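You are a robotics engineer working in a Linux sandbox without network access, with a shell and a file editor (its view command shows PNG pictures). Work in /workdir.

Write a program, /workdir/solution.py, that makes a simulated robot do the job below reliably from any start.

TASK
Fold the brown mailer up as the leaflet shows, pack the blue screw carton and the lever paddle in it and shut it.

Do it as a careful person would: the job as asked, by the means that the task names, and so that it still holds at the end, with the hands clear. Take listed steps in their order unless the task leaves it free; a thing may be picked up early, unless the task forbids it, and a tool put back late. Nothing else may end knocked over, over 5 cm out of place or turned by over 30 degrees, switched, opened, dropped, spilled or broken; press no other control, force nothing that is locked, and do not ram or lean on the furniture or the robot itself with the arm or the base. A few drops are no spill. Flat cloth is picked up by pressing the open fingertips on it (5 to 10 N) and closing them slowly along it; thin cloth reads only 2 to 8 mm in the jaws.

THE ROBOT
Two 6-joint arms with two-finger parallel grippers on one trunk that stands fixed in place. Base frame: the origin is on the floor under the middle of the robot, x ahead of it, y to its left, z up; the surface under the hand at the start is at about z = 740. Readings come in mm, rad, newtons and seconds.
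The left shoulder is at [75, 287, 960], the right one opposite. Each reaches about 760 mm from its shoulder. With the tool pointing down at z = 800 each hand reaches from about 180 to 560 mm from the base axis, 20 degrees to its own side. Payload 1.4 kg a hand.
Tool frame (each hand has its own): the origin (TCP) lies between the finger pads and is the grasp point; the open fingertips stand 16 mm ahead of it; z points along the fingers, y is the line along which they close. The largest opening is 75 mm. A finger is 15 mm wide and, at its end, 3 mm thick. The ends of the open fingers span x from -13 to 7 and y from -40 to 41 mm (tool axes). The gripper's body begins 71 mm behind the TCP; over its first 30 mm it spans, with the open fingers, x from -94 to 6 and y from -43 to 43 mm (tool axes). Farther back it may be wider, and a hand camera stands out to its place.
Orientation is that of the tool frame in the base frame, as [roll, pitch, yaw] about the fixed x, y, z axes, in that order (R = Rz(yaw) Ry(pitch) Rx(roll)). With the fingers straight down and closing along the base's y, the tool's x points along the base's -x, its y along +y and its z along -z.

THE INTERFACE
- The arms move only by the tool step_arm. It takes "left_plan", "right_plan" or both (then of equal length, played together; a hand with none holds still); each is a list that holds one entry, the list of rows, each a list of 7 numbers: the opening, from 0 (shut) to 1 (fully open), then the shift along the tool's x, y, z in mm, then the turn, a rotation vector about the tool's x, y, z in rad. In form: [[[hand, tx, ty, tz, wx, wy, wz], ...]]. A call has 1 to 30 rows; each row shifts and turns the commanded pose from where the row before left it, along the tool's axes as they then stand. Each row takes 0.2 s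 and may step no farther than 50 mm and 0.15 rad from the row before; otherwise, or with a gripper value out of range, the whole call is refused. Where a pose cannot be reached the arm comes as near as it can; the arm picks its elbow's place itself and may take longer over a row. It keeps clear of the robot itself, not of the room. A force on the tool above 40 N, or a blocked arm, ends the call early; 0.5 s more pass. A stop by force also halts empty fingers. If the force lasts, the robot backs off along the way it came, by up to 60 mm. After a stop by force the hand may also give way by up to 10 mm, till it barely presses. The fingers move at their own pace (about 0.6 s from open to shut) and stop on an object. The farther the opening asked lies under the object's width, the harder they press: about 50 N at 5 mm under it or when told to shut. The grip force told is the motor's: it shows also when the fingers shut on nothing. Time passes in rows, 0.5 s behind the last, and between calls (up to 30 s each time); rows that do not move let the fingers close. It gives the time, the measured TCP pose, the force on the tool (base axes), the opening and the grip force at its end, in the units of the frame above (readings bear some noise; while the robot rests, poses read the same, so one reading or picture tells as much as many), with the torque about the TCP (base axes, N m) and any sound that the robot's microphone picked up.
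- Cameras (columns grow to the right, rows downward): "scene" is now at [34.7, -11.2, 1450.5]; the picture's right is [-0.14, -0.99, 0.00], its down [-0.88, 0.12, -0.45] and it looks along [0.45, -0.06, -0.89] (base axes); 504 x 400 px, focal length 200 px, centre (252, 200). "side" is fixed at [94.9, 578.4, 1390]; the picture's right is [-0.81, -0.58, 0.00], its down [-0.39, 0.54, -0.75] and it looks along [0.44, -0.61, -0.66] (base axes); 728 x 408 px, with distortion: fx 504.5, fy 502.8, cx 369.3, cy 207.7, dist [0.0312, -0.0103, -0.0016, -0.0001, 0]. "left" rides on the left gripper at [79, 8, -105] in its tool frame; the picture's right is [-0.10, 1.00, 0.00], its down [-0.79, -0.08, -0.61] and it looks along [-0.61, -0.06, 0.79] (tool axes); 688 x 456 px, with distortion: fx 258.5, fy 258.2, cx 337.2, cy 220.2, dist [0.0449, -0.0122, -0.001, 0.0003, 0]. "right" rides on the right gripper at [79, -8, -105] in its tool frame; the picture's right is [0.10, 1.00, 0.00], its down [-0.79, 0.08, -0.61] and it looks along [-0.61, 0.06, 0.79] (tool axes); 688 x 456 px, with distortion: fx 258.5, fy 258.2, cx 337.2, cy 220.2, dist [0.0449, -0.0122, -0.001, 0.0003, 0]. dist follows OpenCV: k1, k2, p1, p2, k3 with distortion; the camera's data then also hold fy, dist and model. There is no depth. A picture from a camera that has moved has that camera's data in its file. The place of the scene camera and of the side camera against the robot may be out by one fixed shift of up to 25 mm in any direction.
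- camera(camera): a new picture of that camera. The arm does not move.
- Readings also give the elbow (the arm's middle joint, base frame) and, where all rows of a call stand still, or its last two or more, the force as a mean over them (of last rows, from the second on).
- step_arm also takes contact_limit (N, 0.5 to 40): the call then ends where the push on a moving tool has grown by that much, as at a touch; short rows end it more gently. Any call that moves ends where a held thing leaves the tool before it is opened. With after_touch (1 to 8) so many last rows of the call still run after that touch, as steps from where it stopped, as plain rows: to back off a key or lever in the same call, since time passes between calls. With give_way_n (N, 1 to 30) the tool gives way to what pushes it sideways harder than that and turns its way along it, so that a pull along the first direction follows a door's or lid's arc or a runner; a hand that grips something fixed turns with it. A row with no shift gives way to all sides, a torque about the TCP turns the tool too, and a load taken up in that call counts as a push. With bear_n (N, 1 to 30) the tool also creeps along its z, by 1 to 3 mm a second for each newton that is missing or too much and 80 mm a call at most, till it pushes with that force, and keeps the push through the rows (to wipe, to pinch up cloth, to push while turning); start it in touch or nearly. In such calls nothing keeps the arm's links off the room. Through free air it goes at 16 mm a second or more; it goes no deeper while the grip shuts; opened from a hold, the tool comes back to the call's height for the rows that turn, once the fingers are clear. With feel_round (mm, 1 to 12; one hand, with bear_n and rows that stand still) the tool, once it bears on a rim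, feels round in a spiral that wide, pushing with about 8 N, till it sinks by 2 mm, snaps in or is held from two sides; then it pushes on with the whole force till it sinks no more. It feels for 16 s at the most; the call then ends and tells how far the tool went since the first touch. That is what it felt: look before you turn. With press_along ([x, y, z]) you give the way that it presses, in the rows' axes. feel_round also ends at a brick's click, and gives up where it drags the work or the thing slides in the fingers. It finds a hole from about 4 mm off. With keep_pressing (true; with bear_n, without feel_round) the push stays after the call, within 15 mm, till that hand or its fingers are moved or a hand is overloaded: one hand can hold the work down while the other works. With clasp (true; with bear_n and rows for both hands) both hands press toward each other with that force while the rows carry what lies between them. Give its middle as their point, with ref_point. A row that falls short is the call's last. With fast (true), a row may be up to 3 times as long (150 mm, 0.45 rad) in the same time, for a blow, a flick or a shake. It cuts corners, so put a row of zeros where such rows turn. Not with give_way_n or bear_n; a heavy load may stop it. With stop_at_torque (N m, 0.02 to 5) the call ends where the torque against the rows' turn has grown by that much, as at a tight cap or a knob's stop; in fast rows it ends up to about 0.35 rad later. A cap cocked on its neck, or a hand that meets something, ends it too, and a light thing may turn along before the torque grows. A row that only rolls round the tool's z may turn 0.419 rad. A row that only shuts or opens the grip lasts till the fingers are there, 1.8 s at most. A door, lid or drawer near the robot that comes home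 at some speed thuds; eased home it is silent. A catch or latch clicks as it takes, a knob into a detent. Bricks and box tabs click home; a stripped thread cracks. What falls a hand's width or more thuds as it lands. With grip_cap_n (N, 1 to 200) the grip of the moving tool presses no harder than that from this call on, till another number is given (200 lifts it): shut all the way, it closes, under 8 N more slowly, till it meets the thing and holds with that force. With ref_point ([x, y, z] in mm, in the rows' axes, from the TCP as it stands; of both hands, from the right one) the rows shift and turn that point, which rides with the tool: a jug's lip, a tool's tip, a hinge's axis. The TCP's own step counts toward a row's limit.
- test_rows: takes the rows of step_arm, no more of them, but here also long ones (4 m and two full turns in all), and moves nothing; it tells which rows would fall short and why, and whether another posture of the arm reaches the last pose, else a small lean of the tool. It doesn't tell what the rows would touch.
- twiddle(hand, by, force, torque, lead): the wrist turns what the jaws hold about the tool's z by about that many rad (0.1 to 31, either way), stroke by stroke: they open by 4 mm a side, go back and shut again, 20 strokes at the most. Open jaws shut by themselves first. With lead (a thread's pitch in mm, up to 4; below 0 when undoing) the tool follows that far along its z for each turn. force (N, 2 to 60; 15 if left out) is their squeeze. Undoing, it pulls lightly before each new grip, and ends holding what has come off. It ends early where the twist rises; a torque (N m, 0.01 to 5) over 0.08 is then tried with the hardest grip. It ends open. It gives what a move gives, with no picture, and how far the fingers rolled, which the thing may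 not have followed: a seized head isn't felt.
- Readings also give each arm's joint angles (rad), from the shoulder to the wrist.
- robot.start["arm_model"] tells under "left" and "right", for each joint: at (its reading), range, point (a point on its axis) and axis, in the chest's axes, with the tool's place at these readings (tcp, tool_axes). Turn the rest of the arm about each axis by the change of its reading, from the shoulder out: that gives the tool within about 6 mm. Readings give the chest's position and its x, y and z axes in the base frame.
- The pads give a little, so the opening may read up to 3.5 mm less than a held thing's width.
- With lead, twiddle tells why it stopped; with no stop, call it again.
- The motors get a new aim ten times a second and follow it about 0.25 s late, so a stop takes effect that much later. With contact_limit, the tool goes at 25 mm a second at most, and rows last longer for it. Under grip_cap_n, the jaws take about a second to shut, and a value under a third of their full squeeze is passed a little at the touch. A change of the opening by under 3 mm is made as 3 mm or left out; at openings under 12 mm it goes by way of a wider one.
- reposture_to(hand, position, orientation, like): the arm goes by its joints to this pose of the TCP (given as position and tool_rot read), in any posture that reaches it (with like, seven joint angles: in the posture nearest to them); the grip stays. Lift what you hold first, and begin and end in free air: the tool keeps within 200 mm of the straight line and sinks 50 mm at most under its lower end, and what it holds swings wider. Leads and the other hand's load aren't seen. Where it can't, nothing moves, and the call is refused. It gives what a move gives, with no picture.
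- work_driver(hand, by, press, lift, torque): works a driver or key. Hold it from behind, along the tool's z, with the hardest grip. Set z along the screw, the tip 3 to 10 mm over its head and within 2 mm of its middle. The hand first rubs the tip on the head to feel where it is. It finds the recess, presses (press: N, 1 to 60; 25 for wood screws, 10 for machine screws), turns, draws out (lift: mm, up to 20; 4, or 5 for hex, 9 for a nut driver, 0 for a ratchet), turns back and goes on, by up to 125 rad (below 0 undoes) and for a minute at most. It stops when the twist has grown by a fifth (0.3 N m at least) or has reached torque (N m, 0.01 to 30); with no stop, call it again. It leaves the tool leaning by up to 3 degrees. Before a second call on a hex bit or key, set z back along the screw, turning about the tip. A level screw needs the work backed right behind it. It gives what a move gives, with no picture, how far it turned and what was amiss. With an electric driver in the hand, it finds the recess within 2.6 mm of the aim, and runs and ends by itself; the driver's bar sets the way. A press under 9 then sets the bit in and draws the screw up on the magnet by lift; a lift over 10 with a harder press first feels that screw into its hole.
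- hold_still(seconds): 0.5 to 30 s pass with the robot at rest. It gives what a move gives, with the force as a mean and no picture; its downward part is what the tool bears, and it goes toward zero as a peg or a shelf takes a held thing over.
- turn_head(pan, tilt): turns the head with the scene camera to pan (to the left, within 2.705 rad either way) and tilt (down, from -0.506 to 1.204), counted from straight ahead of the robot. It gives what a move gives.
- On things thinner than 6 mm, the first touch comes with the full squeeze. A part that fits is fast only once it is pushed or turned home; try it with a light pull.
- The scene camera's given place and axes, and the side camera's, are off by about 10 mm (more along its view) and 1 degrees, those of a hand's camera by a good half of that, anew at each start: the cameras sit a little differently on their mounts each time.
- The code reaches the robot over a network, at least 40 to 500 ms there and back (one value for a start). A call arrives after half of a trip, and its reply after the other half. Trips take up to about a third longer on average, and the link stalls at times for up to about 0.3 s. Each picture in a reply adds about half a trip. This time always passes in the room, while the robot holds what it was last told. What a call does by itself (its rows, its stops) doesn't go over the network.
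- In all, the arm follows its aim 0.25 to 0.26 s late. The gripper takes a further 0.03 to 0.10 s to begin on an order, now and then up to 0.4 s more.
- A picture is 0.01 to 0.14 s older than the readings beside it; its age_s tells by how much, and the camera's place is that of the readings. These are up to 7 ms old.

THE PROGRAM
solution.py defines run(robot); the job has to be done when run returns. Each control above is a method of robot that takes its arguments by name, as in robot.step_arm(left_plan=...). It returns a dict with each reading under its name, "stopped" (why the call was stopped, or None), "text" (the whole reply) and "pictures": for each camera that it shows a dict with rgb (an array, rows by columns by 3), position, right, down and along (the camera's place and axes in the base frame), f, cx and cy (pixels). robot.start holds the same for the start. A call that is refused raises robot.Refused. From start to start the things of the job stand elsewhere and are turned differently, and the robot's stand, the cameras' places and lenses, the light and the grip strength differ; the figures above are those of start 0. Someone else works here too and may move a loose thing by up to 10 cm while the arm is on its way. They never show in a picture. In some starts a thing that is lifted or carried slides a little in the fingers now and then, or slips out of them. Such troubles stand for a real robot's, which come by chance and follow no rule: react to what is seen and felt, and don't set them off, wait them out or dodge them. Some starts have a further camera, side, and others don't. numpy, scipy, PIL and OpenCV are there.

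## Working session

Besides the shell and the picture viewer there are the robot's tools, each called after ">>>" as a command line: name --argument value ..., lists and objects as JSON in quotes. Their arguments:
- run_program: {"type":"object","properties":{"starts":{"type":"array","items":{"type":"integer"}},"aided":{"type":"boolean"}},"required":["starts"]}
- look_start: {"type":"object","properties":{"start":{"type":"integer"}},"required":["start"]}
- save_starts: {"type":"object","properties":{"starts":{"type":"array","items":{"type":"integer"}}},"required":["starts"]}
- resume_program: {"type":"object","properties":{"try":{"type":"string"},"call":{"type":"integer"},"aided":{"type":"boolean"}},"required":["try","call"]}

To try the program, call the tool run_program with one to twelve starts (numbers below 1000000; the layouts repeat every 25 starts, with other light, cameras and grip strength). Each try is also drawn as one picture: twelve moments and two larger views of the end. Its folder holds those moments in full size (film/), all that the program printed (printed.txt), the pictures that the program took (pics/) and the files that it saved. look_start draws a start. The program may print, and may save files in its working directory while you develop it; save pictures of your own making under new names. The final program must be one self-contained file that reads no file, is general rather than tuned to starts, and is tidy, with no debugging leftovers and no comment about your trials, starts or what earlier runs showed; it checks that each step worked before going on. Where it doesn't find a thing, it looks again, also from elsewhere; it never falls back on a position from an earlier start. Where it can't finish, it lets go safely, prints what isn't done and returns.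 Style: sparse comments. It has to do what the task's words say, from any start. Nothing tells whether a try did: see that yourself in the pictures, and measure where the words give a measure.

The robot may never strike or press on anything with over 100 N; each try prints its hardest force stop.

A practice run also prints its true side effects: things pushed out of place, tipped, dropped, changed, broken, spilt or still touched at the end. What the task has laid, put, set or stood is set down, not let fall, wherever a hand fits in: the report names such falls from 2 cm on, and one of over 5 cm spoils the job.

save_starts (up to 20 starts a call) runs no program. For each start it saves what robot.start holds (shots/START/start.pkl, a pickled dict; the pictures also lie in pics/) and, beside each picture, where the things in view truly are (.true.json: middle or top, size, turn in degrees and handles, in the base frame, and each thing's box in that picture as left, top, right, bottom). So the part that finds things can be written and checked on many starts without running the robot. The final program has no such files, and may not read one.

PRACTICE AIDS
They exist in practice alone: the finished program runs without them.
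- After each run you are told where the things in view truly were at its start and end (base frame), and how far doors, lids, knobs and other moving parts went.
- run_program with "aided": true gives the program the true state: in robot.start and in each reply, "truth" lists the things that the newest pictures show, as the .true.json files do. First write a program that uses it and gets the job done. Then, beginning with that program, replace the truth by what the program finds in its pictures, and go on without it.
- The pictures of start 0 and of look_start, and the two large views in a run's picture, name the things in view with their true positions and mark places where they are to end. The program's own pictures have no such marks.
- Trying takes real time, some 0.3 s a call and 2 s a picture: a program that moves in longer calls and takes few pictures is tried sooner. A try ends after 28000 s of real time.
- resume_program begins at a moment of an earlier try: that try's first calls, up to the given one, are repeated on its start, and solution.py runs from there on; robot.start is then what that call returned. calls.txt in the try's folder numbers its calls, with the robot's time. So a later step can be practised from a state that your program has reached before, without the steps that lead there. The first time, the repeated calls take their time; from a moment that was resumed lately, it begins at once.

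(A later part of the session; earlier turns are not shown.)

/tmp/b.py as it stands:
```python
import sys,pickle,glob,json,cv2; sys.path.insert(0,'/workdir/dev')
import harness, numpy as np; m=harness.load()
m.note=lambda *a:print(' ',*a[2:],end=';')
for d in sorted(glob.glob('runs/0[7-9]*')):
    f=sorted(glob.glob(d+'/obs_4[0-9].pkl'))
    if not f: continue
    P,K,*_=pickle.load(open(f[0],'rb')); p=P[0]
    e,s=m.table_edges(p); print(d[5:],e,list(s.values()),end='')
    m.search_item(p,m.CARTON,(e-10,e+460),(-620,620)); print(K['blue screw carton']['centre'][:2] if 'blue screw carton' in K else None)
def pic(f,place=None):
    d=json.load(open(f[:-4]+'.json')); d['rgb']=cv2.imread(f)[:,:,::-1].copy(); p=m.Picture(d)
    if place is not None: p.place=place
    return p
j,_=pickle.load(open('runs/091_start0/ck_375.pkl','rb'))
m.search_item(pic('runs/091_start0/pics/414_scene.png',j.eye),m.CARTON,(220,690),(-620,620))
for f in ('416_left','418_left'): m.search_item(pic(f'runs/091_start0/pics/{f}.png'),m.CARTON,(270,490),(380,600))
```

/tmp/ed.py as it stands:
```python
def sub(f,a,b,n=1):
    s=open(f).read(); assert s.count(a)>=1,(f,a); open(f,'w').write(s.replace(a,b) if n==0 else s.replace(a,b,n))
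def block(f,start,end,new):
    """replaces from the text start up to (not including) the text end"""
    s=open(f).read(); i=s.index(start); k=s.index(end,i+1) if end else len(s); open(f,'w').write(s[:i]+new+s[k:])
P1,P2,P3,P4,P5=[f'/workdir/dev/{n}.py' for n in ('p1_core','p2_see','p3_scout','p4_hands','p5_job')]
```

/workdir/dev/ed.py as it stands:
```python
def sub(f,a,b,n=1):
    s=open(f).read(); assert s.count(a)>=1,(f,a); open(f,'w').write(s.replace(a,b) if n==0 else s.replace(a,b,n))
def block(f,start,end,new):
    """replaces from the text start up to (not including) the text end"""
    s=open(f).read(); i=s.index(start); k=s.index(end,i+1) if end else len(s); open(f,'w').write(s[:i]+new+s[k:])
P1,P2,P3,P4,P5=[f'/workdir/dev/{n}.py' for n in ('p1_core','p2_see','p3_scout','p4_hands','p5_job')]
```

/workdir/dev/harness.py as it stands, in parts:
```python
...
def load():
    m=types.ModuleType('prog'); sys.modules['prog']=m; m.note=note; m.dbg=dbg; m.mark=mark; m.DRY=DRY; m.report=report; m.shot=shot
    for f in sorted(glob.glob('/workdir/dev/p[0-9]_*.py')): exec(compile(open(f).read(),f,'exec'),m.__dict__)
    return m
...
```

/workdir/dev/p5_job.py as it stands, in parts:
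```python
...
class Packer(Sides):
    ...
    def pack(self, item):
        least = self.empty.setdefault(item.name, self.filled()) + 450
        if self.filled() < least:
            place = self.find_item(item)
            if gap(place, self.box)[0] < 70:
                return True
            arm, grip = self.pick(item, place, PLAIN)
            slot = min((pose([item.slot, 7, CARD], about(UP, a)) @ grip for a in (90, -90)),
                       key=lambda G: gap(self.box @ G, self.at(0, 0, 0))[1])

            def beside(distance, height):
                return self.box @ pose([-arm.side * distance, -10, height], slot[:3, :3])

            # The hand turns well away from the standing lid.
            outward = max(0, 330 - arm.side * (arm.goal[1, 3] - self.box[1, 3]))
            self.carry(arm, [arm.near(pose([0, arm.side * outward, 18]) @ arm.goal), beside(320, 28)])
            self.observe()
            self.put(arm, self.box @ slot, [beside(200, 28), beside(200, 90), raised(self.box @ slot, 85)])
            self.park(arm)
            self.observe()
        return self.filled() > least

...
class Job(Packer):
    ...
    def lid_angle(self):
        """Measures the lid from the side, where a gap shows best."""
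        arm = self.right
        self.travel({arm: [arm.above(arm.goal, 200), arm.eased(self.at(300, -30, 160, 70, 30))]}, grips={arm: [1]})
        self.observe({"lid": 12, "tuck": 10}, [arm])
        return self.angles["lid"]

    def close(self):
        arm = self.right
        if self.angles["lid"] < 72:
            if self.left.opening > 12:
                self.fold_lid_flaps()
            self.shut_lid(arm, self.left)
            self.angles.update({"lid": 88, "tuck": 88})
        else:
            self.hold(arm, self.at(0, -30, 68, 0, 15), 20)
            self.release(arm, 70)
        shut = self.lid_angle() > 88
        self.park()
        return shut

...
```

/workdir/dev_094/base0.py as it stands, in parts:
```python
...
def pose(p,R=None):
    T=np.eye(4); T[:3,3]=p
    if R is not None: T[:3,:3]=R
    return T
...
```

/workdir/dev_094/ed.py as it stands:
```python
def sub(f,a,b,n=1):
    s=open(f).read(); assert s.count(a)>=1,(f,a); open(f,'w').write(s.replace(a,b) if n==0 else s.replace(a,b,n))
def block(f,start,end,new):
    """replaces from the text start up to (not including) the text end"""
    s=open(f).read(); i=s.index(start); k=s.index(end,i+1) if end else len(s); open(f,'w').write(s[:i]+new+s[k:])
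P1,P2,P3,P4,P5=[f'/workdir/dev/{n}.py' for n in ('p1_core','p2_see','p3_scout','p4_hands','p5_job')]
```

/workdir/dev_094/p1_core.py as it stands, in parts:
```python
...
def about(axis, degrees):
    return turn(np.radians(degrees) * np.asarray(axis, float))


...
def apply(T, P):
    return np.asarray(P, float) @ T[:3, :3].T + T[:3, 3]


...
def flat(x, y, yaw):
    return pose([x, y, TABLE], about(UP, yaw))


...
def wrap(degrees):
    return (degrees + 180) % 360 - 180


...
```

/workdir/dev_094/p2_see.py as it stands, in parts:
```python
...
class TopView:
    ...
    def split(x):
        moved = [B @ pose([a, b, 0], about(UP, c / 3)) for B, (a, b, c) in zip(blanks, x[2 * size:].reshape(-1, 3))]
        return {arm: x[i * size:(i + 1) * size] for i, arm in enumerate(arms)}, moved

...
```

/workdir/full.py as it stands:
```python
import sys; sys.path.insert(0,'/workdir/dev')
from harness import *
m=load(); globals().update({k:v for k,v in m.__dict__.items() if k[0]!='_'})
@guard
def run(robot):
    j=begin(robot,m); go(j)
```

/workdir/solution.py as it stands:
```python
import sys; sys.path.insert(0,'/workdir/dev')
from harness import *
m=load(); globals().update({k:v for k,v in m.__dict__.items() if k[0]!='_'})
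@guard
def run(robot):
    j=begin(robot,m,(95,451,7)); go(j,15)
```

>>> resume_program --try "095_start7" --call 451 --aided true

```text
start 7: the program ran to its end; ended at 1113 s after 92 calls; force stops 0; side effects: none; picture: runs/096_start7/film.png
truly, at the start (base frame, mm): brown mailer middle [423.0, -167.0, 741.0], turned -25.0 degrees; blue screw carton middle [339.0, 257.0, 750.0], turned 139.0 degrees; brown mailer inside top [425.0, -163.0, 743.0], turned -25.0 degrees; lever paddle middle [400.0, -535.0, 748.0], turned 35.0 degrees; brown mailer left front ear middle [282.0, -198.0, 741.0], turned to -0.0 degrees (shut 90.0, open 0.0); brown mailer front wall middle [386.0, -247.0, 741.0], turned to 0.0 degrees (shut 90.0, open 0.0); brown mailer left outer wall middle [309.0, -114.0, 741.0], turned to -0.0 degrees (shut 90.0, open 0.0); brown mailer left wall top middle [276.0, -99.0, 741.0], turned to -0.0 degrees (shut 90.0, open 0.0); brown mailer left inner wall middle [244.0, -84.0, 741.0], turned to -0.0 degrees (shut 90.0, open 0.0); brown mailer right front ear middle [491.0, -295.0, 741.0], turned to -0.0 degrees (shut 90.0, open 0.0); brown mailer left back ear middle [355.0, -39.0, 741.0], turned to 0.0 degrees (shut 90.0, open 0.0); brown mailer back wall middle [461.0, -86.0, 741.0], turned to -0.0 degrees (shut 90.0, open 0.0); brown mailer right outer wall middle [538.0, -220.0, 741.0], turned to -0.0 degrees (shut 90.0, open 0.0); brown mailer right wall top middle [570.0, -235.0, 741.0], turned to 0.0 degrees (shut 90.0, open 0.0); brown mailer right back ear middle [564.0, -135.0, 741.0], turned to 0.0 degrees (shut 90.0, open 0.0); brown mailer right inner wall middle [602.0, -249.0, 741.0], turned to 0.0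 degrees (shut 90.0, open 0.0)
truly, at the end (base frame, mm): brown mailer middle [506.0, -10.0, 741.0], turned -81.0 degrees; blue screw carton middle [501.0, 33.0, 753.0], turned -170.0 degrees; brown mailer inside top [510.0, -9.0, 743.0], turned -81.0 degrees; lever paddle middle [501.0, -52.0, 751.0], turned 6.0 degrees
truly, parts that move: brown mailer left front ear turns from 90 (shut) to 0 (open) degrees: -0 at the start, -70.8 to 155.1 on the way, 89.5 at the end; brown mailer front wall turns from 90 (shut) to 0 (open) degrees: 0 at the start, 0 to 158.9 on the way, 89.8 at the end; brown mailer left outer wall turns from 90 (shut) to 0 (open) degrees: -0 at the start, -0.4 to 90.5 on the way, 89.6 at the end; brown mailer left wall top turns from 90 (shut) to 0 (open) degrees: -0 at the start, -0.4 to 86.4 on the way, 85.9 at the end; brown mailer left inner wall turns from 90 (shut) to 0 (open) degrees: -0 at the start, -0.3 to 123.4 on the way, 93.5 at the end; brown mailer right front ear turns from 90 (shut) to 0 (open) degrees: -0 at the start, -63.7 to 154.2 on the way, 89.5 at the end; brown mailer left back ear turns from 90 (shut) to 0 (open) degrees: 0 at the start, -39.6 to 172 on the way, 89.5 at the end; brown mailer back wall turns from 90 (shut) to 0 (open) degrees: -0 at the start, -0 to 150.1 on the way, 89.8 at the end
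```

```bash
cd /workdir; python b.py 96_7 15-15 150 | head -40; grep -v "front lift" /tmp/drys.txt | cut -c1-120 | grep -B3 '!! [Fn]' | head -20; grep -c shove /tmp/drys.txt; grep -c layout /tmp/drys.txt
```

```text
== shut the lid call 451 t 917.9
#452 obs err [0.3 0.7] 0.1 moved [-0.1  0. ] 0.1 share 94 lid:25/0 tuck flap:65/0 | Rfe=90 Rwing=103 Rrim=89
#453 beside | box -0 -1 -0 | Lbe=90 Lfe=90 Linner=93 Lwing=103 Louter=90 Lrim=86 Rbe=90 Rinner=91 Router=90 | tip 44 -3 5 off -6 -3 3 F -0 9 -3 o50 g0
#455 pinched folded wing | box 2 3 1 | Lwing=172 lid=24 Rwing=168 tuck flap=63 | tip -58 27 130 off 0 2 2 F 3 14 -4 o5 g23
#456 pinched folded wing | box 1 3 1 | Rwing=172 tuck flap=57 | tip 60 29 133 off 2 5 4 F -1 12 -4 o6 g23
#461 left | box 2 6 2 | lid=25 Rwing=103 | tip 51 10 -8 off 3 4 -4 F 3 -6 -5 o29 g0
#463 swung | box 2 6 2 | back=91 front=90 | tip -59 26 127 off -1 1 -1 F -5 -12 -0 o5 g22
#464 obs err [0.7 1.1] -0.2 moved [2.8 7.3] 1.7 share 81  | 
#468 arc 53 53 1.0 | box -1 -1 0 |  | tip 32 -2 15 off -10 -2 21 F 5 -5 10 o56 g0
#469 arc 90 50 1.0 | box 1 -1 2 | tuck flap=92 | tip -0 -4 22 off -3 -4 11 F -7 8 -21 o56 g0
#470 arc 120 41 1.0 | box 1 6 7 | tuck flap=112 | tip -21 -6 8 off -4 -6 4 F -7 8 -22 o56 g1
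#472 left | box 1 6 7 | tuck flap=70 | tip 52 -5 7 off 3 1 -1 F 6 4 -8 o56 g0
#474 slid | box 5 8 5 tilt 1 |  | tip -58 25 131 off 2 6 3 F -4 14 -3 o5 g20
#475 obs err [0.7 1.3] -0.3 moved [5.2 9.2] 5.1 share 88  | 
#476 swung | box 3 1 2 | lid=43 | tip -57 2 113 off 1 -5 -3 F 3 -1 -12 o5 g20
#477 obs err [ 0.6 -0.3] -0.5 moved [3.9 0.3] 1.8 share 87  | 
#482 astride | box -0 4 1 |  | tip 10 0 14 off -1 0 1 F 22 -26 46 o60 g0
#483 ridge | box -0 4 1 | lid=45 tuck flap=90 | tip -26 2 18 off -6 2 -2 F -4 -4 8 o63 g1
#484 ridge | box 1 7 3 | tuck flap=114 | tip -30 1 9 off 3 1 -6 F 4 -7 14 o39 g1
#485 lowered 26 | box -1 12 6 | lid=65 | tip -59 -6 92 off -1 1 -3 F -0 -3 -9 o5 g21
#487 left | box -3 22 9 | Lwing=103 tuck flap=105 | tip 48 -1 7 off 1 1 2 F 4 -10 -9 o17 g0
#488 holder gone | box -3 22 9 |  | tip 30 -9 95 off 0 11 8 F 5 -7 1 o36 g0
#489 entered | box -3 17 7 | front=91 lid=74 tuck flap=103 | tip 30 -18 81 off 0 3 5 F 2 -2 -11 o39 g0
#490 on finger [ 31. -12.  84.] [30. -3. 94.] | box -1 13 5 | lid=79 tuck flap=99 | tip 31 -34 77 off 1 -9 -9 F -6 11 -2 o47 g0
#491 on finger [ 29. -14.  81.] [30. -3. 94.] | box 0 11 5 | lid=81 | tip 30 -49 79 off -0 -11 -11 F 7 -13 1 o70 g0
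#492 on finger [ 31. -11.  76.] [30. -7. 70.] | box 1 11 5 | back=88 lid=85 tuck flap=93 | tip 31 -46 73 off 1 -4 7 F 4 -8 -18 o70 g0
#493 press | box 1 11 5 |  | tip 31 -46 72 off 0 -0 1 F -1 0 -16 o70 g0
#494 press | box 1 11 5 |  | tip 32 -50 69 off 0 -4 -1 F -2 3 -23 o70 g0
#498 obs err [-0.3  0.5] -0.4 moved [ 0.7 11.7] 5.1 share 92 lid:84/84 tuck flap:89/95 | 
== shut the lid call 499 t 1020.9
#509 obs err [-0.2  0.4] -0.5 moved [ 0.1 -0.1] -0.0 share 89 lid:84/84 tuck flap:91/95 | 
== shut the lid call 510 t 1043.6
#520 obs err [-0.3  0.4] -0.4 moved [-0.1 -0. ] 0.0 share 86 lid:84/84 tuck flap:92/95 | lid=84 tuck flap=95
== shut the lid call 521 t 1066.5
#531 obs err [-0.3  0.3] -0.4 moved [ 0.  -0.1] 0.0 share 86 lid:84/84 tuck flap:92/95 | 
== shut the lid call 532 t 1089.8
#542 obs err [-0.2  0.3] -0.5 moved [0. 0.] -0.1 share 90 lid:84/84 tuck flap:91/95 | 
Traceback (most recent call last):
  File "/workdir/dev/harness.py", line 71, in run
    try: f(robot)
11
25
```

```bash
cd /workdir; cat > dev/items.py <<'E'
"""items.py RUN_START..: the items' places in the box frame over time"""
import sys,pickle,glob,re; sys.path.insert(0,'/workdir/dev')
import numpy as np, harness
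m=harness.load()
for a in sys.argv[1:]:
    r,s=a.split('_'); last={}; out=[]
    for f in sorted(glob.glob(f'/workdir/runs/{int(r):03d}_start{s}/obs_*.pkl'),key=lambda f:int(re.findall(r'obs_(\d+)',f)[0])):
        n=int(re.findall(r'obs_(\d+)',f)[0])
        if n<300: continue
        K=pickle.load(open(f,'rb'))[1]
        if 'brown mailer' not in K: continue
        B=m.flat(*K['brown mailer']['centre'][:2],K['brown mailer']['yaw'])
        for name in ('blue screw carton','lever paddle'):
            if name in K and K[name]['centre']!=last.get(name+'c'):
                last[name+'c']=K[name]['centre']; p=m.apply(m.inv(B),K[name]['centre'])
                if np.abs(p[:2]).max()<70 and np.abs(p-last.get(name,99)).max()>2: out.append(f"#{n} {name[-6]} {p[0]:.0f},{p[1]:.0f},{m.wrap(K[name]['yaw']-K['brown mailer']['yaw'])%180:.0f}°"); last[name]=p
    print(a,*out)
print(K['lever paddle'].get('size'),K['blue screw carton'].get('size'),m.PADDLE,m.CARTON)
E
python dev/items.py 95_7 95_8 95_11 95_12 94_6 94_9 94_10 91_0 91_4 | cut -c1-330
```

```text
95_7 #355 c -26,5,90° #374 p 37,-3,87° #383 c -27,0,89° #383 p 37,-8,87° #451 c -42,6,91° #451 p 36,-6,86° #471 c -45,6,92° #471 p 39,-5,87°
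95_8 #414 c -30,-2,90° #435 p 38,7,92° #461 c -30,-5,90° #461 p 39,5,92° #497 p 40,2,91° #524 p 40,-1,90°
95_11 #356 c -30,-1,86° #378 p 36,1,89° #387 c -30,-5,86° #387 p 37,-3,88° #457 c -42,-6,87° #477 c -45,-9,88° #477 p 40,-3,89°
95_12 #369 c -33,-1,89° #389 p 36,-2,90° #413 c -33,-4,89° #413 p 38,-5,89° #465 c -33,-6,91° #465 p 42,-6,91° #479 c -36,-7,92° #493 p 44,-6,93°
94_6 #373 c -32,-1,90° #398 p 38,3,88° #406 p 38,0,88° #482 c -34,-3,90°
94_9 #366 c -31,-2,87° #387 p 35,0,90° #395 c -31,-5,86° #395 p 36,-4,89° #469 c -33,-8,86° #469 p 37,-7,89°
94_10 #393 c -31,-4,88° #414 p 38,2,91° #421 c -31,-7,89° #421 p 38,-1,92° #500 c -34,-13,88° #500 p 38,-6,90° #522 c -38,-12,88° #541 c -41,-11,87° #541 p 36,-8,90° #562 c -44,-11,87° #584 c -47,-12,88° #584 p 35,-12,90°
91_0 #415 c -31,2,91° #434 p 36,0,90° #441 p 37,-4,89° #507 c -35,1,89° #507 p 36,-6,88°
91_4 #361 c -27,-3,90° #383 p 39,5,89° #390 c -27,-5,90° #390 p 39,1,89° #456 c -29,-9,90° #456 p 39,-3,88°
[85.0, 37.0, 17.0] [75.0, 46.0, 21.0] Item(name='lever paddle', width=37, height=17, outline=array([[-42,   7],
       [-17,   8],
       [  4,  18],
       [ 35,  18],
       [ 42,  12],
       [ 42, -12],
       [ 35, -18],
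       [  4, -18],
       [-17,  -8],
       [-42,  -7]]), looks=<function dark at 0x7fa0ac7c3a60>, hold=12, squeeze=20, slot=35) Item(name='screw carton', width=46, height=21, outline=array([[ 37.5, -23. ],
       [ 37.5,  23. ],
       [-37.5,  23. ],
       [-37.5, -23. ]]), looks=<function blue_and_white at 0x7fa0ac7c39c0>, hold=0, squeeze=12, slot=-30)
```

```bash
cd /workdir/dev; python - <<'E'
from ed import *
sub(P5,'pose([item.slot, 7, CARD], about(UP, a))','pose([item.slot, 13, CARD], about(UP, a))')
sub(P5,'self.lid_angle() > 88','self.lid_angle() > 85.5')
E
cd ..; cp full.py solution.py; grep -v "front lift" /tmp/drys.txt | cut -c1-120 | grep -B3 '!! [Fn]' | head
```

```text
(no output)
```

>>> run_program --starts '[10,3,7,13,14,15]' --aided true

```text
start 10: the program ran to its end; ended at 861 s after 457 calls; force stops 3, the hardest at 40 N; side effects: none; picture: runs/097_start10/film.png
truly, at the start (base frame, mm): brown mailer middle [544.0, -71.0, 741.0], turned 136.0 degrees; blue screw carton middle [516.0, 201.0, 750.0], turned 173.0 degrees; brown mailer inside top [541.0, -74.0, 743.0], turned 136.0 degrees; lever paddle middle [454.0, -538.0, 748.0], turned -157.0 degrees; brown mailer tuck flap middle [363.0, -258.0, 741.0], turned to -0.0 degrees (shut 90.0, open 0.0); brown mailer left lid wing middle [497.0, -272.0, 741.0], turned to 0.0 degrees (shut 90.0, open 0.0)
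truly, at the end (base frame, mm): brown mailer middle [408.0, -10.0, 741.0], turned -83.0 degrees; blue screw carton middle [398.0, 399.0, 750.0], turned 179.0 degrees; brown mailer inside top [411.0, -9.0, 743.0], turned -83.0 degrees; lever paddle middle [454.0, -538.0, 748.0], turned -157.0 degrees; brown mailer left inner wall middle [383.0, 186.0, 742.0], turned to -0.0 degrees (shut 90.0, open 0.0); brown mailer right inner wall middle [429.0, -184.0, 777.0], turned to 16.8 degrees (shut 90.0, open 0.0); brown mailer left wall top middle [388.0, 151.0, 742.0], turned to 0.0 degrees (shut 90.0, open 0.0); brown mailer right wall top middle [427.0, -169.0, 745.0], turned to 48.9 degrees (shut 90.0, open 0.0); brown mailer left outer wall middle [392.0, 115.0, 742.0], turned to 0.1 degrees (shut 90.0, open 0.0); brown mailer left lid wing middle [490.0, 108.0, 853.0], turned to 0.5 degrees (shut 90.0, open 0.0); brown mailer right front ear middle [389.0, -105.0, 772.0], turned to 83.4 degrees (shut 90.0, open 0.0); brown mailer right outer wall middle [423.0, -135.0, 742.0], turned to 0.7 degrees (shut 90.0, open 0.0); brown mailer left front ear middle [366.0, 78.0, 772.0], turned to 85.7 degrees (shut 90.0, open 0.0); brown mailer left back ear middle [434.0, 85.0, 777.0], turned to 87.7 degrees (shut 90.0, open 0.0); brown mailer right lid wing middle [517.0, -103.0, 853.0], turned to 0.0 degrees (shut 90.0, open 0.0)
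truly, parts that move: brown mailer tuck flap turns from 90 (shut) to 0 (open) degrees: -0 at the start, -0 to 62.1 on the way, 21.4 at the end; brown mailer left lid wing turns from 90 (shut) to 0 (open) degrees: 0 at the start, 0 to 1.9 on the way, 0.5 at the end; brown mailer lid turns from 90 (shut) to 0 (open) degrees: -0 at the start, -38.8 to 13.6 on the way, -17.5 at the end; brown mailer right lid wing turns from 90 (shut) to 0 (open) degrees: 0 at the start, 0 to 0 on the way, 0 at the end; brown mailer left back ear turns from 90 (shut) to 0 (open) degrees: 0 at the start, -18.4 to 169.5 on the way, 87.7 at the end; brown mailer back wall turns from 90 (shut) to 0 (open) degrees: -0 at the start, -0 to 143.3 on the way, 78.1 at the end; brown mailer right wall top turns from 90 (shut) to 0 (open) degrees: 0 at the start, -0.3 to 49.5 on the way, 48.9 at the end; brown mailer right inner wall turns from 90 (shut) to 0 (open) degrees: 0 at the start, 0 to 39.8 on the way, 16.8 at the end

start 3: the program ran to its end; ended at 1042 s after 571 calls; force stops 0; side effects: none; picture: runs/097_start3/film.png
truly, at the start (base frame, mm): brown mailer middle [449.0, -89.0, 741.0], turned -79.0 degrees; blue screw carton middle [570.0, 259.0, 750.0], turned 81.0 degrees; brown mailer inside top [453.0, -88.0, 743.0], turned -79.0 degrees; lever paddle middle [362.0, -327.0, 748.0], turned 29.0 degrees; brown mailer right front ear middle [384.0, -218.0, 741.0], turned to -0.0 degrees (shut 90.0, open 0.0); brown mailer front wall middle [361.0, -105.0, 741.0], turned to 0.0 degrees (shut 90.0, open 0.0); brown mailer right outer wall middle [472.0, -213.0, 741.0], turned to -0.0 degrees (shut 90.0, open 0.0); brown mailer right wall top middle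 [478.0, -248.0, 741.0], turned to 0.0 degrees (shut 90.0, open 0.0); brown mailer right inner wall middle [485.0, -283.0, 741.0], turned to 0.0 degrees (shut 90.0, open 0.0); brown mailer left front ear middle [341.0, 8.0, 741.0], turned to -0.0 degrees (shut 90.0, open 0.0); brown mailer right back ear middle [556.0, -186.0, 741.0], turned to 0.0 degrees (shut 90.0, open 0.0); brown mailer back wall middle [536.0, -73.0, 741.0], turned to -0.0 degrees (shut 90.0, open 0.0); brown mailer left outer wall middle [425.0, 35.0, 741.0], turned to -0.0 degrees (shut 90.0, open 0.0); brown mailer left wall top middle [419.0, 70.0, 741.0], turned to 0.0 degrees (shut 90.0, open 0.0); brown mailer right lid wing middle [642.0, -161.0, 741.0], turned to 0.0 degrees (shut 90.0, open 0.0); brown mailer left back ear middle [514.0, 40.0, 741.0], turned to 0.0 degrees (shut 90.0, open 0.0)
truly, at the end (base frame, mm): brown mailer middle [475.0, -22.0, 741.0], turned -85.0 degrees; blue screw carton middle [469.0, 15.0, 753.0], turned 2.0 degrees; brown mailer inside top [479.0, -22.0, 743.0], turned -85.0 degrees; lever paddle middle [487.0, -57.0, 751.0], turned 2.0 degrees; brown mailer right front ear middle [452.0, -115.0, 773.0], turned to 89.5 degrees (shut 90.0, open 0.0); brown mailer right wall top middle [484.0, -112.0, 807.0], turned to 79.6 degrees (shut 90.0, open 0.0); brown mailer right outer wall middle [484.0, -115.0, 774.0], turned to 89.7 degrees (shut 90.0, open 0.0)
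truly, parts that move: brown mailer right front ear turns from 90 (shut) to 0 (open) degrees: -0 at the start, -60.6 to 155.4 on the way, 89.5 at the end; brown mailer front wall turns from 90 (shut) to 0 (open) degrees: 0 at the start, 0 to 157.8 on the way, 89.3 at the end; brown mailer right outer wall turns from 90 (shut) to 0 (open) degrees: -0 at the start, -0.1 to 90.6 on the way, 89.7 at the end; brown mailer right wall top turns from 90 (shut) to 0 (open) degrees: 0 at the start, 0 to 82 on the way, 79.6 at the end; brown mailer right inner wall turns from 90 (shut) to 0 (open) degrees: 0 at the start, 0 to 127.4 on the way, 99.7 at the end; brown mailer left front ear turns from 90 (shut) to 0 (open) degrees: -0 at the start, -67.3 to 154 on the way, 89.5 at the end; brown mailer right back ear turns from 90 (shut) to 0 (open) degrees: 0 at the start, -27.9 to 170.6 on the way, 89.5 at the end; brown mailer back wall turns from 90 (shut) to 0 (open) degrees: -0 at the start, -0 to 147 on the way, 90.9 at the end

start 7: the program ran to its end; ended at 1004 s after 502 calls; force stops 2, the hardest at 40 N; side effects: none; picture: runs/097_start7/film.png
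truly, at the start (base frame, mm): brown mailer middle [423.0, -167.0, 741.0], turned -25.0 degrees; blue screw carton middle [339.0, 257.0, 750.0], turned 139.0 degrees; brown mailer inside top [425.0, -163.0, 743.0], turned -25.0 degrees; lever paddle middle [400.0, -535.0, 748.0], turned 35.0 degrees; brown mailer left front ear middle [282.0, -198.0, 741.0], turned to -0.0 degrees (shut 90.0, open 0.0); brown mailer front wall middle [386.0, -247.0, 741.0], turned to 0.0 degrees (shut 90.0, open 0.0); brown mailer left outer wall middle [309.0, -114.0, 741.0], turned to -0.0 degrees (shut 90.0, open 0.0); brown mailer left wall top middle [276.0, -99.0, 741.0], turned to -0.0 degrees (shut 90.0, open 0.0); brown mailer left inner wall middle [244.0, -84.0, 741.0], turned to -0.0 degrees (shut 90.0, open 0.0); brown mailer right front ear middle [491.0, -295.0, 741.0], turned to -0.0 degrees (shut 90.0, open 0.0); brown mailer left back ear middle [355.0, -39.0, 741.0], turned to 0.0 degrees (shut 90.0, open 0.0); brown mailer back wall middle [461.0, -86.0, 741.0], turned to -0.0 degrees (shut 90.0, open 0.0); brown mailer right outer wall middle [538.0, -220.0, 741.0], turned to -0.0 degrees (shut 90.0, open 0.0); brown mailer right wall top middle [570.0, -235.0, 741.0], turned to 0.0 degrees (shut 90.0, open 0.0); brown mailer right back ear middle [564.0, -135.0, 741.0], turned to 0.0 degrees (shut 90.0, open 0.0); brown mailer right inner wall middle [602.0, -249.0, 741.0], turned to 0.0 degrees (shut 90.0, open 0.0)
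truly, at the end (base frame, mm): brown mailer middle [486.0, -18.0, 741.0], turned -85.0 degrees; blue screw carton middle [489.0, 14.0, 753.0], turned -176.0 degrees; lever paddle middle [489.0, -56.0, 751.0], turned 2.0 degrees; brown mailer right front ear middle [462.0, -110.0, 773.0], turned to 89.5 degrees (shut 90.0, open 0.0); brown mailer right wall top middle [493.0, -108.0, 807.0], turned to 88.3 degrees (shut 90.0, open 0.0)
truly, parts that move: brown mailer left front ear turns from 90 (shut) to 0 (open) degrees: -0 at the start, -73.5 to 156.4 on the way, 89.5 at the end; brown mailer front wall turns from 90 (shut) to 0 (open) degrees: 0 at the start, 0 to 159.7 on the way, 89.3 at the end; brown mailer left outer wall turns from 90 (shut) to 0 (open) degrees: -0 at the start, -0.1 to 90.5 on the way, 89.6 at the end; brown mailer left wall top turns from 90 (shut) to 0 (open) degrees: -0 at the start, -0.1 to 85.2 on the way, 84.9 at the end; brown mailer left inner wall turns from 90 (shut) to 0 (open) degrees: -0 at the start, -0.1 to 123.4 on the way, 94.5 at the end; brown mailer right front ear turns from 90 (shut) to 0 (open) degrees: -0 at the start, -65.8 to 155.1 on the way, 89.5 at the end; brown mailer left back ear turns from 90 (shut) to 0 (open) degrees: 0 at the start, -31.7 to 170.3 on the way, 89.5 at the end; brown mailer back wall turns from 90 (shut) to 0 (open) degrees: -0 at the start, -0.3 to 148.1 on the way, 90.9 at the end

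start 13: the program ran to its end; ended at 1021 s after 507 calls; force stops 2, the hardest at 40 N; side effects: none; picture: runs/097_start13/film.png
truly, at the start (base frame, mm): brown mailer middle [447.0, -45.0, 741.0], turned -145.0 degrees; blue screw carton middle [396.0, 209.0, 750.0], turned 31.0 degrees; brown mailer inside top [449.0, -48.0, 743.0], turned -145.0 degrees; lever paddle middle [280.0, -260.0, 748.0], turned -26.0 degrees; brown mailer right back ear middle [403.0, -183.0, 741.0], turned to 0.0 degrees (shut 90.0, open 0.0); brown mailer right wall top middle [314.0, -139.0, 741.0], turned to 0.0 degrees (shut 90.0, open 0.0); brown mailer right outer wall middle [344.0, -118.0, 741.0], turned to -0.0 degrees (shut 90.0, open 0.0); brown mailer right inner wall middle [286.0, -159.0, 741.0], turned to 0.0 degrees (shut 90.0, open 0.0); brown mailer right lid wing middle [462.0, -251.0, 741.0], turned to 0.0 degrees (shut 90.0, open 0.0); brown mailer right front ear middle [302.0, -40.0, 741.0], turned to -0.0 degrees (shut 90.0, open 0.0); brown mailer back wall middle [498.0, -118.0, 741.0], turned to -0.0 degrees (shut 90.0, open 0.0); brown mailer lid middle [548.0, -189.0, 741.0], turned to 0.0 degrees (shut 90.0, open 0.0); brown mailer front wall middle [395.0, 27.0, 741.0], turned to 0.0 degrees (shut 90.0, open 0.0); brown mailer tuck flap middle [597.0, -258.0, 741.0], turned to -0.0 degrees (shut 90.0, open 0.0); brown mailer left back ear middle [591.0, -50.0, 741.0], turned to 0.0 degrees (shut 90.0, open 0.0); brown mailer left outer wall middle [549.0, 28.0, 741.0], turned to -0.0 degrees (shut 90.0, open 0.0)
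truly, at the end (base frame, mm): brown mailer middle [481.0, -7.0, 741.0], turned -85.0 degrees; blue screw carton middle [477.0, 29.0, 753.0], turned 6.0 degrees; brown mailer inside top [485.0, -6.0, 743.0], turned -85.0 degrees; lever paddle middle [487.0, -45.0, 751.0], turned 4.0 degrees
truly, parts that move: brown mailer right back ear turns from 90 (shut) to 0 (open) degrees: 0 at the start, -38.7 to 166.8 on the way, 89.5 at the end; brown mailer right wall top turns from 90 (shut) to 0 (open) degrees: 0 at the start, -0.1 to 92.9 on the way, 89.3 at the end; brown mailer right outer wall turns from 90 (shut) to 0 (open) degrees: -0 at the start, -0.1 to 90.4 on the way, 89.6 at the end; brown mailer right inner wall turns from 90 (shut) to 0 (open) degrees: 0 at the start, 0 to 111 on the way, 90 at the end; brown mailer right lid wing turns from 90 (shut) to 0 (open) degrees: 0 at the start, -0.2 to 172 on the way, 103.1 at the end; brown mailer right front ear turns from 90 (shut) to 0 (open) degrees: -0 at the start, -69 to 158.1 on the way, 89.5 at the end; brown mailer back wall turns from 90 (shut) to 0 (open) degrees: -0 at the start, -0 to 149.6 on the way, 90.9 at the end; brown mailer lid turns from 90 (shut) to 0 (open) degrees: 0 at the start, -44.8 to 91.5 on the way, 91.5 at the end

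start 14: the program ran to its end; ended at 936 s after 475 calls; force stops 0; side effects: none; picture: runs/097_start14/film.png
truly, at the start (base frame, mm): brown mailer middle [422.0, 19.0, 741.0], turned -109.0 degrees; blue screw carton middle [329.0, 334.0, 750.0], turned 147.0 degrees; brown mailer inside top [425.0, 18.0, 743.0], turned -109.0 degrees; lever paddle middle [480.0, -321.0, 748.0], turned 10.0 degrees; brown mailer right front ear middle [301.0, -60.0, 741.0], turned to -0.0 degrees (shut 90.0, open 0.0); brown mailer right outer wall middle [380.0, -100.0, 741.0], turned to -0.0 degrees (shut 90.0, open 0.0); brown mailer right wall top middle [368.0, -134.0, 741.0], turned to 0.0 degrees (shut 90.0, open 0.0); brown mailer right inner wall middle [356.0, -167.0, 741.0], turned to 0.0 degrees (shut 90.0, open 0.0); brown mailer front wall middle [338.0, 49.0, 741.0], turned to 0.0 degrees (shut 90.0, open 0.0); brown mailer right back ear middle [466.0, -119.0, 741.0], turned to 0.0 degrees (shut 90.0, open 0.0); brown mailer back wall middle [506.0, -11.0, 741.0], turned to -0.0 degrees (shut 90.0, open 0.0); brown mailer left front ear middle [377.0, 157.0, 741.0], turned to -0.0 degrees (shut 90.0, open 0.0); brown mailer right lid wing middle [553.0, -140.0, 741.0], turned to 0.0 degrees (shut 90.0, open 0.0); brown mailer left outer wall middle [464.0, 138.0, 741.0], turned to -0.0 degrees (shut 90.0, open 0.0); brown mailer lid middle [588.0, -40.0, 741.0], turned to -0.0 degrees (shut 90.0, open 0.0); brown mailer left back ear middle [543.0, 98.0, 741.0], turned to 0.0 degrees (shut 90.0, open 0.0)
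truly, at the end (base frame, mm): brown mailer middle [478.0, -21.0, 741.0], turned -87.0 degrees; blue screw carton middle [481.0, 15.0, 753.0], turned -177.0 degrees; brown mailer inside top [482.0, -21.0, 743.0], turned -87.0 degrees; lever paddle middle [480.0, -57.0, 751.0], turned -3.0 degrees; brown mailer right front ear middle [451.0, -112.0, 773.0], turned to 89.5 degrees (shut 90.0, open 0.0); brown mailer right wall top middle [482.0, -111.0, 807.0], turned to 89.7 degrees (shut 90.0, open 0.0); brown mailer right outer wall middle [482.0, -114.0, 774.0], turned to 89.6 degrees (shut 90.0, open 0.0); brown mailer right inner wall middle [482.0, -107.0, 775.0], turned to 89.7 degrees (shut 90.0, open 0.0)
truly, parts that move: brown mailer right front ear turns from 90 (shut) to 0 (open) degrees: -0 at the start, -69 to 156 on the way, 89.5 at the end; brown mailer right outer wall turns from 90 (shut) to 0 (open) degrees: -0 at the start, -0.1 to 90.4 on the way, 89.6 at the end; brown mailer right wall top turns from 90 (shut) to 0 (open) degrees: 0 at the start, 0 to 96.9 on the way, 89.7 at the end; brown mailer right inner wall turns from 90 (shut) to 0 (open) degrees: 0 at the start, 0 to 109.6 on the way, 89.7 at the end; brown mailer front wall turns from 90 (shut) to 0 (open) degrees: 0 at the start, 0 to 158.3 on the way, 89.3 at the end; brown mailer right back ear turns from 90 (shut) to 0 (open) degrees: 0 at the start, -27.9 to 164.5 on the way, 89.5 at the end; brown mailer back wall turns from 90 (shut) to 0 (open) degrees: -0 at the start, -0 to 146.9 on the way, 90.9 at the end; brown mailer left front ear turns from 90 (shut) to 0 (open) degrees: -0 at the start, -61.6 to 154 on the way, 89.5 at the end

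start 15: the program ran to its end; ended at 174 s after 123 calls; force stops 0; side effects: none; picture: runs/097_start15/film.png
truly, at the start (base frame, mm): brown mailer middle [395.0, 48.0, 741.0], turned -56.0 degrees; blue screw carton middle [311.0, 351.0, 750.0], turned -17.0 degrees; brown mailer inside top [398.0, 50.0, 743.0], turned -56.0 degrees; lever paddle middle [519.0, -405.0, 748.0], turned 100.0 degrees; brown mailer left outer wall middle [323.0, 152.0, 741.0], turned to -0.0 degrees (shut 90.0, open 0.0); brown mailer left front ear middle [257.0, 93.0, 741.0], turned to -0.0 degrees (shut 90.0, open 0.0); brown mailer left wall top middle [303.0, 182.0, 741.0], turned to 0.0 degrees (shut 90.0, open 0.0); brown mailer left inner wall middle [283.0, 211.0, 741.0], turned to 0.0 degrees (shut 90.0, open 0.0); brown mailer left back ear middle [402.0, 193.0, 741.0], turned to 0.0 degrees (shut 90.0, open 0.0); brown mailer front wall middle [321.0, -2.0, 741.0], turned to 0.0 degrees (shut 90.0, open 0.0); brown mailer back wall middle [468.0, 99.0, 741.0], turned to -0.0 degrees (shut 90.0, open 0.0); brown mailer left lid wing middle [480.0, 235.0, 741.0], turned to 0.0 degrees (shut 90.0, open 0.0); brown mailer right front ear middle [387.0, -96.0, 741.0], turned to -0.0 degrees (shut 90.0, open 0.0); brown mailer lid middle [540.0, 148.0, 741.0], turned to -0.0 degrees (shut 90.0, open 0.0); brown mailer right outer wall middle [466.0, -56.0, 741.0], turned to -0.0 degrees (shut 90.0, open 0.0); brown mailer right back ear middle [532.0, 3.0, 741.0], turned to 0.0 degrees (shut 90.0, open 0.0)
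truly, at the end (base frame, mm): brown mailer middle [395.0, 48.0, 741.0], turned -56.0 degrees; blue screw carton middle [311.0, 351.0, 750.0], turned -17.0 degrees; brown mailer inside top [398.0, 50.0, 743.0], turned -56.0 degrees; lever paddle middle [519.0, -405.0, 748.0], turned 100.0 degrees; brown mailer left inner wall middle [283.0, 211.0, 741.0], turned to 0.0 degrees (shut 90.0, open 0.0); brown mailer left wall top middle [303.0, 182.0, 741.0], turned to 0.0 degrees (shut 90.0, open 0.0); brown mailer left back ear middle [402.0, 193.0, 741.0], turned to 0.0 degrees (shut 90.0, open 0.0); brown mailer left outer wall middle [323.0, 152.0, 741.0], turned to -0.0 degrees (shut 90.0, open 0.0); brown mailer left lid wing middle [480.0, 235.0, 741.0], turned to 0.0 degrees (shut 90.0, open 0.0); brown mailer left front ear middle [257.0, 93.0, 741.0], turned to -0.0 degrees (shut 90.0, open 0.0); brown mailer right front ear middle [387.0, -96.0, 741.0], turned to -0.0 degrees (shut 90.0, open 0.0)
truly, parts that move: brown mailer left outer wall turns from 90 (shut) to 0 (open) degrees: -0 at the start, -0 to -0 on the way, -0 at the end; brown mailer left front ear turns from 90 (shut) to 0 (open) degrees: -0 at the start, -0 to -0 on the way, -0 at the end; brown mailer left wall top turns from 90 (shut) to 0 (open) degrees: 0 at the start, 0 to 0 on the way, 0 at the end; brown mailer left inner wall turns from 90 (shut) to 0 (open) degrees: 0 at the start, 0 to 0 on the way, 0 at the end; brown mailer left back ear turns from 90 (shut) to 0 (open) degrees: 0 at the start, 0 to 0 on the way, 0 at the end; brown mailer front wall turns from 90 (shut) to 0 (open) degrees: 0 at the start, 0 to 0 on the way, 0 at the end; brown mailer back wall turns from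 90 (shut) to 0 (open) degrees: -0 at the start, -0 to -0 on the way, -0 at the end; brown mailer left lid wing turns from 90 (shut) to 0 (open) degrees: 0 at the start, 0 to 0 on the way, 0 at the end
```

```bash
cd /workdir; python b.py 6; python dev/items.py 97_10 97_3 97_7 97_13 97_14 97_15 | head -6 | cut -c1-200
```

```text
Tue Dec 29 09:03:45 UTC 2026
097_start15 
  FAILED move the screw carton aside left hand out of reach, approached as far as the arm can: row 1 (row 1: the arm would meet the robot's body; short 
 
  FAILED move the screw carton aside left hand out of reach, approached as far as the arm can: row 1 (row 1: the arm would meet the robot's body; short 
 
  FAILED move the screw carton aside left hand out of reach, approached as far as the arm can: row 1 (row 1: the arm would meet the robot's body; short 
 
  FAILED move the screw carton aside left hand out of reach, approached as far as the arm can: row 1 (row 1: the arm would meet the robot's body; short 
 
  FAILED move the screw carton aside left hand out of reach, approached as far as the arm can: row 1 (row 1: the arm would meet the robot's body; short 
 
  ~~~~~~~~^^^^^^^
  File "/workdir/dev/p5_job.py", line 783, in ensure
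  raise Failed(f"could not {what}")
  prog.Failed: could not move the screw carton aside

097_start10 [0.4@159 x3] [2@204 42 F1] [3@225 48] [4@250 29] [5@295 79 -18 F1] [6@338 92 78] [7@367 89 73] 
  FAILED fold the left ears stopped in row 7 (left hand): the force on the tool passed its limit at 40 N (the readings are from after the stop); the com
 [8@470 88 86 62 88 x2 F1] [9@540 83 84 63 88] 
  FAILED roll the right side the jaws missed the side wall
 
  FAILED roll the right side the jaws missed the side wall
 
  FAILED roll the right side the jaws missed the side wall
 
  FAILED roll the right side the jaws missed the side wall
 
  FAILED roll the right side the jaws missed the side wall
 
  ~~~~~~~~^^^^^^^
  File "/workdir/dev/p5_job.py", line 783, in ensure
  raise Failed(f"could not {what}")
  prog.Failed: could not roll the right side

097_start14 [2@194 47] [3@218 47] [4@247 30] [5@292 82 -21] [6@334 92 82] [7@366 89 69] [8@442 90 82 67 83] [9@512 87 83 65 88] [10@629 90 89 90] [11@713 83 96 90 90] [12@750] [13@786] [14@892 172 103 67 42] [15@936 92 88 103 103]
097_start13 [2@190 44] [3@214 49] [4@242 29] [5@289 84 -22] [6@332 92 83] [7@363 85 80] [8@440 92 83 73 87] [9@520 88 85 64 82 F1] [10@638 90 90 90] 
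  FAILED roll the left side the jaws missed the side wall
 [11@786 90 90 90 90 x2] [12@823] [13@860] [14@970 172 103 67 42] [15@1020 92 88 103 103 F1]
097_start7 [2@171 26 F1] [3@193 47] [4@220 25] [5@266 82 -23] [6@310 93 82] [7@342 88 78] [8@415 89 84 69 80] [9@494 88 82 66 87 F1] [10@613 90 89 90] 
  FAILED roll the left side the jaws missed the side wall
 [11@764 85 94 90 88 x2] [12@799] [13@842] [14@955 172 103 70 42] [15@1004 92 88 103 103]
097_start3 
  FAILED move the screw carton aside the hand has lost its load
 [0.0@146 x2] [2@232 41] [3@255 48] [4@282 28] [5@324 81 -20] [6@364 91 81] [7@393 87 78] [8@459 90 81 66 80] [9@524 89 82 61 87] 
  FAILED roll the right side the jaws missed the side wall
 
  FAILED roll the right side the jaws missed the side wall
 [10@749 81 98 90 x3] [11@832 90 90 90 80] [12@866] [13@902] [14@997 172 103 71 42] [15@1042 92 88 103 103]
97_10
97_3 #456 c -33,1,87° #481 p 34,10,87° #490 c -35,-1,87° #490 p 35,8,87° #570 c -37,-3,87°
97_7 #384 c -27,8,90° #410 p 38,5,87° #421 p 38,1,86° #477 c -30,8,90° #477 p 38,4,87° #501 c -32,6,89° #501 p 38,-0,87°
97_13 #397 c -33,3,91° #419 p 37,7,88° #426 c -33,1,91° #426 p 37,4,88° #506 c -36,-1,91°
97_14 #366 c -32,5,93° #388 p 36,8,85° #395 c -33,8,91° #395 p 36,5,85° #474 c -36,5,90° #474 p 36,0,84°
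97_15
```

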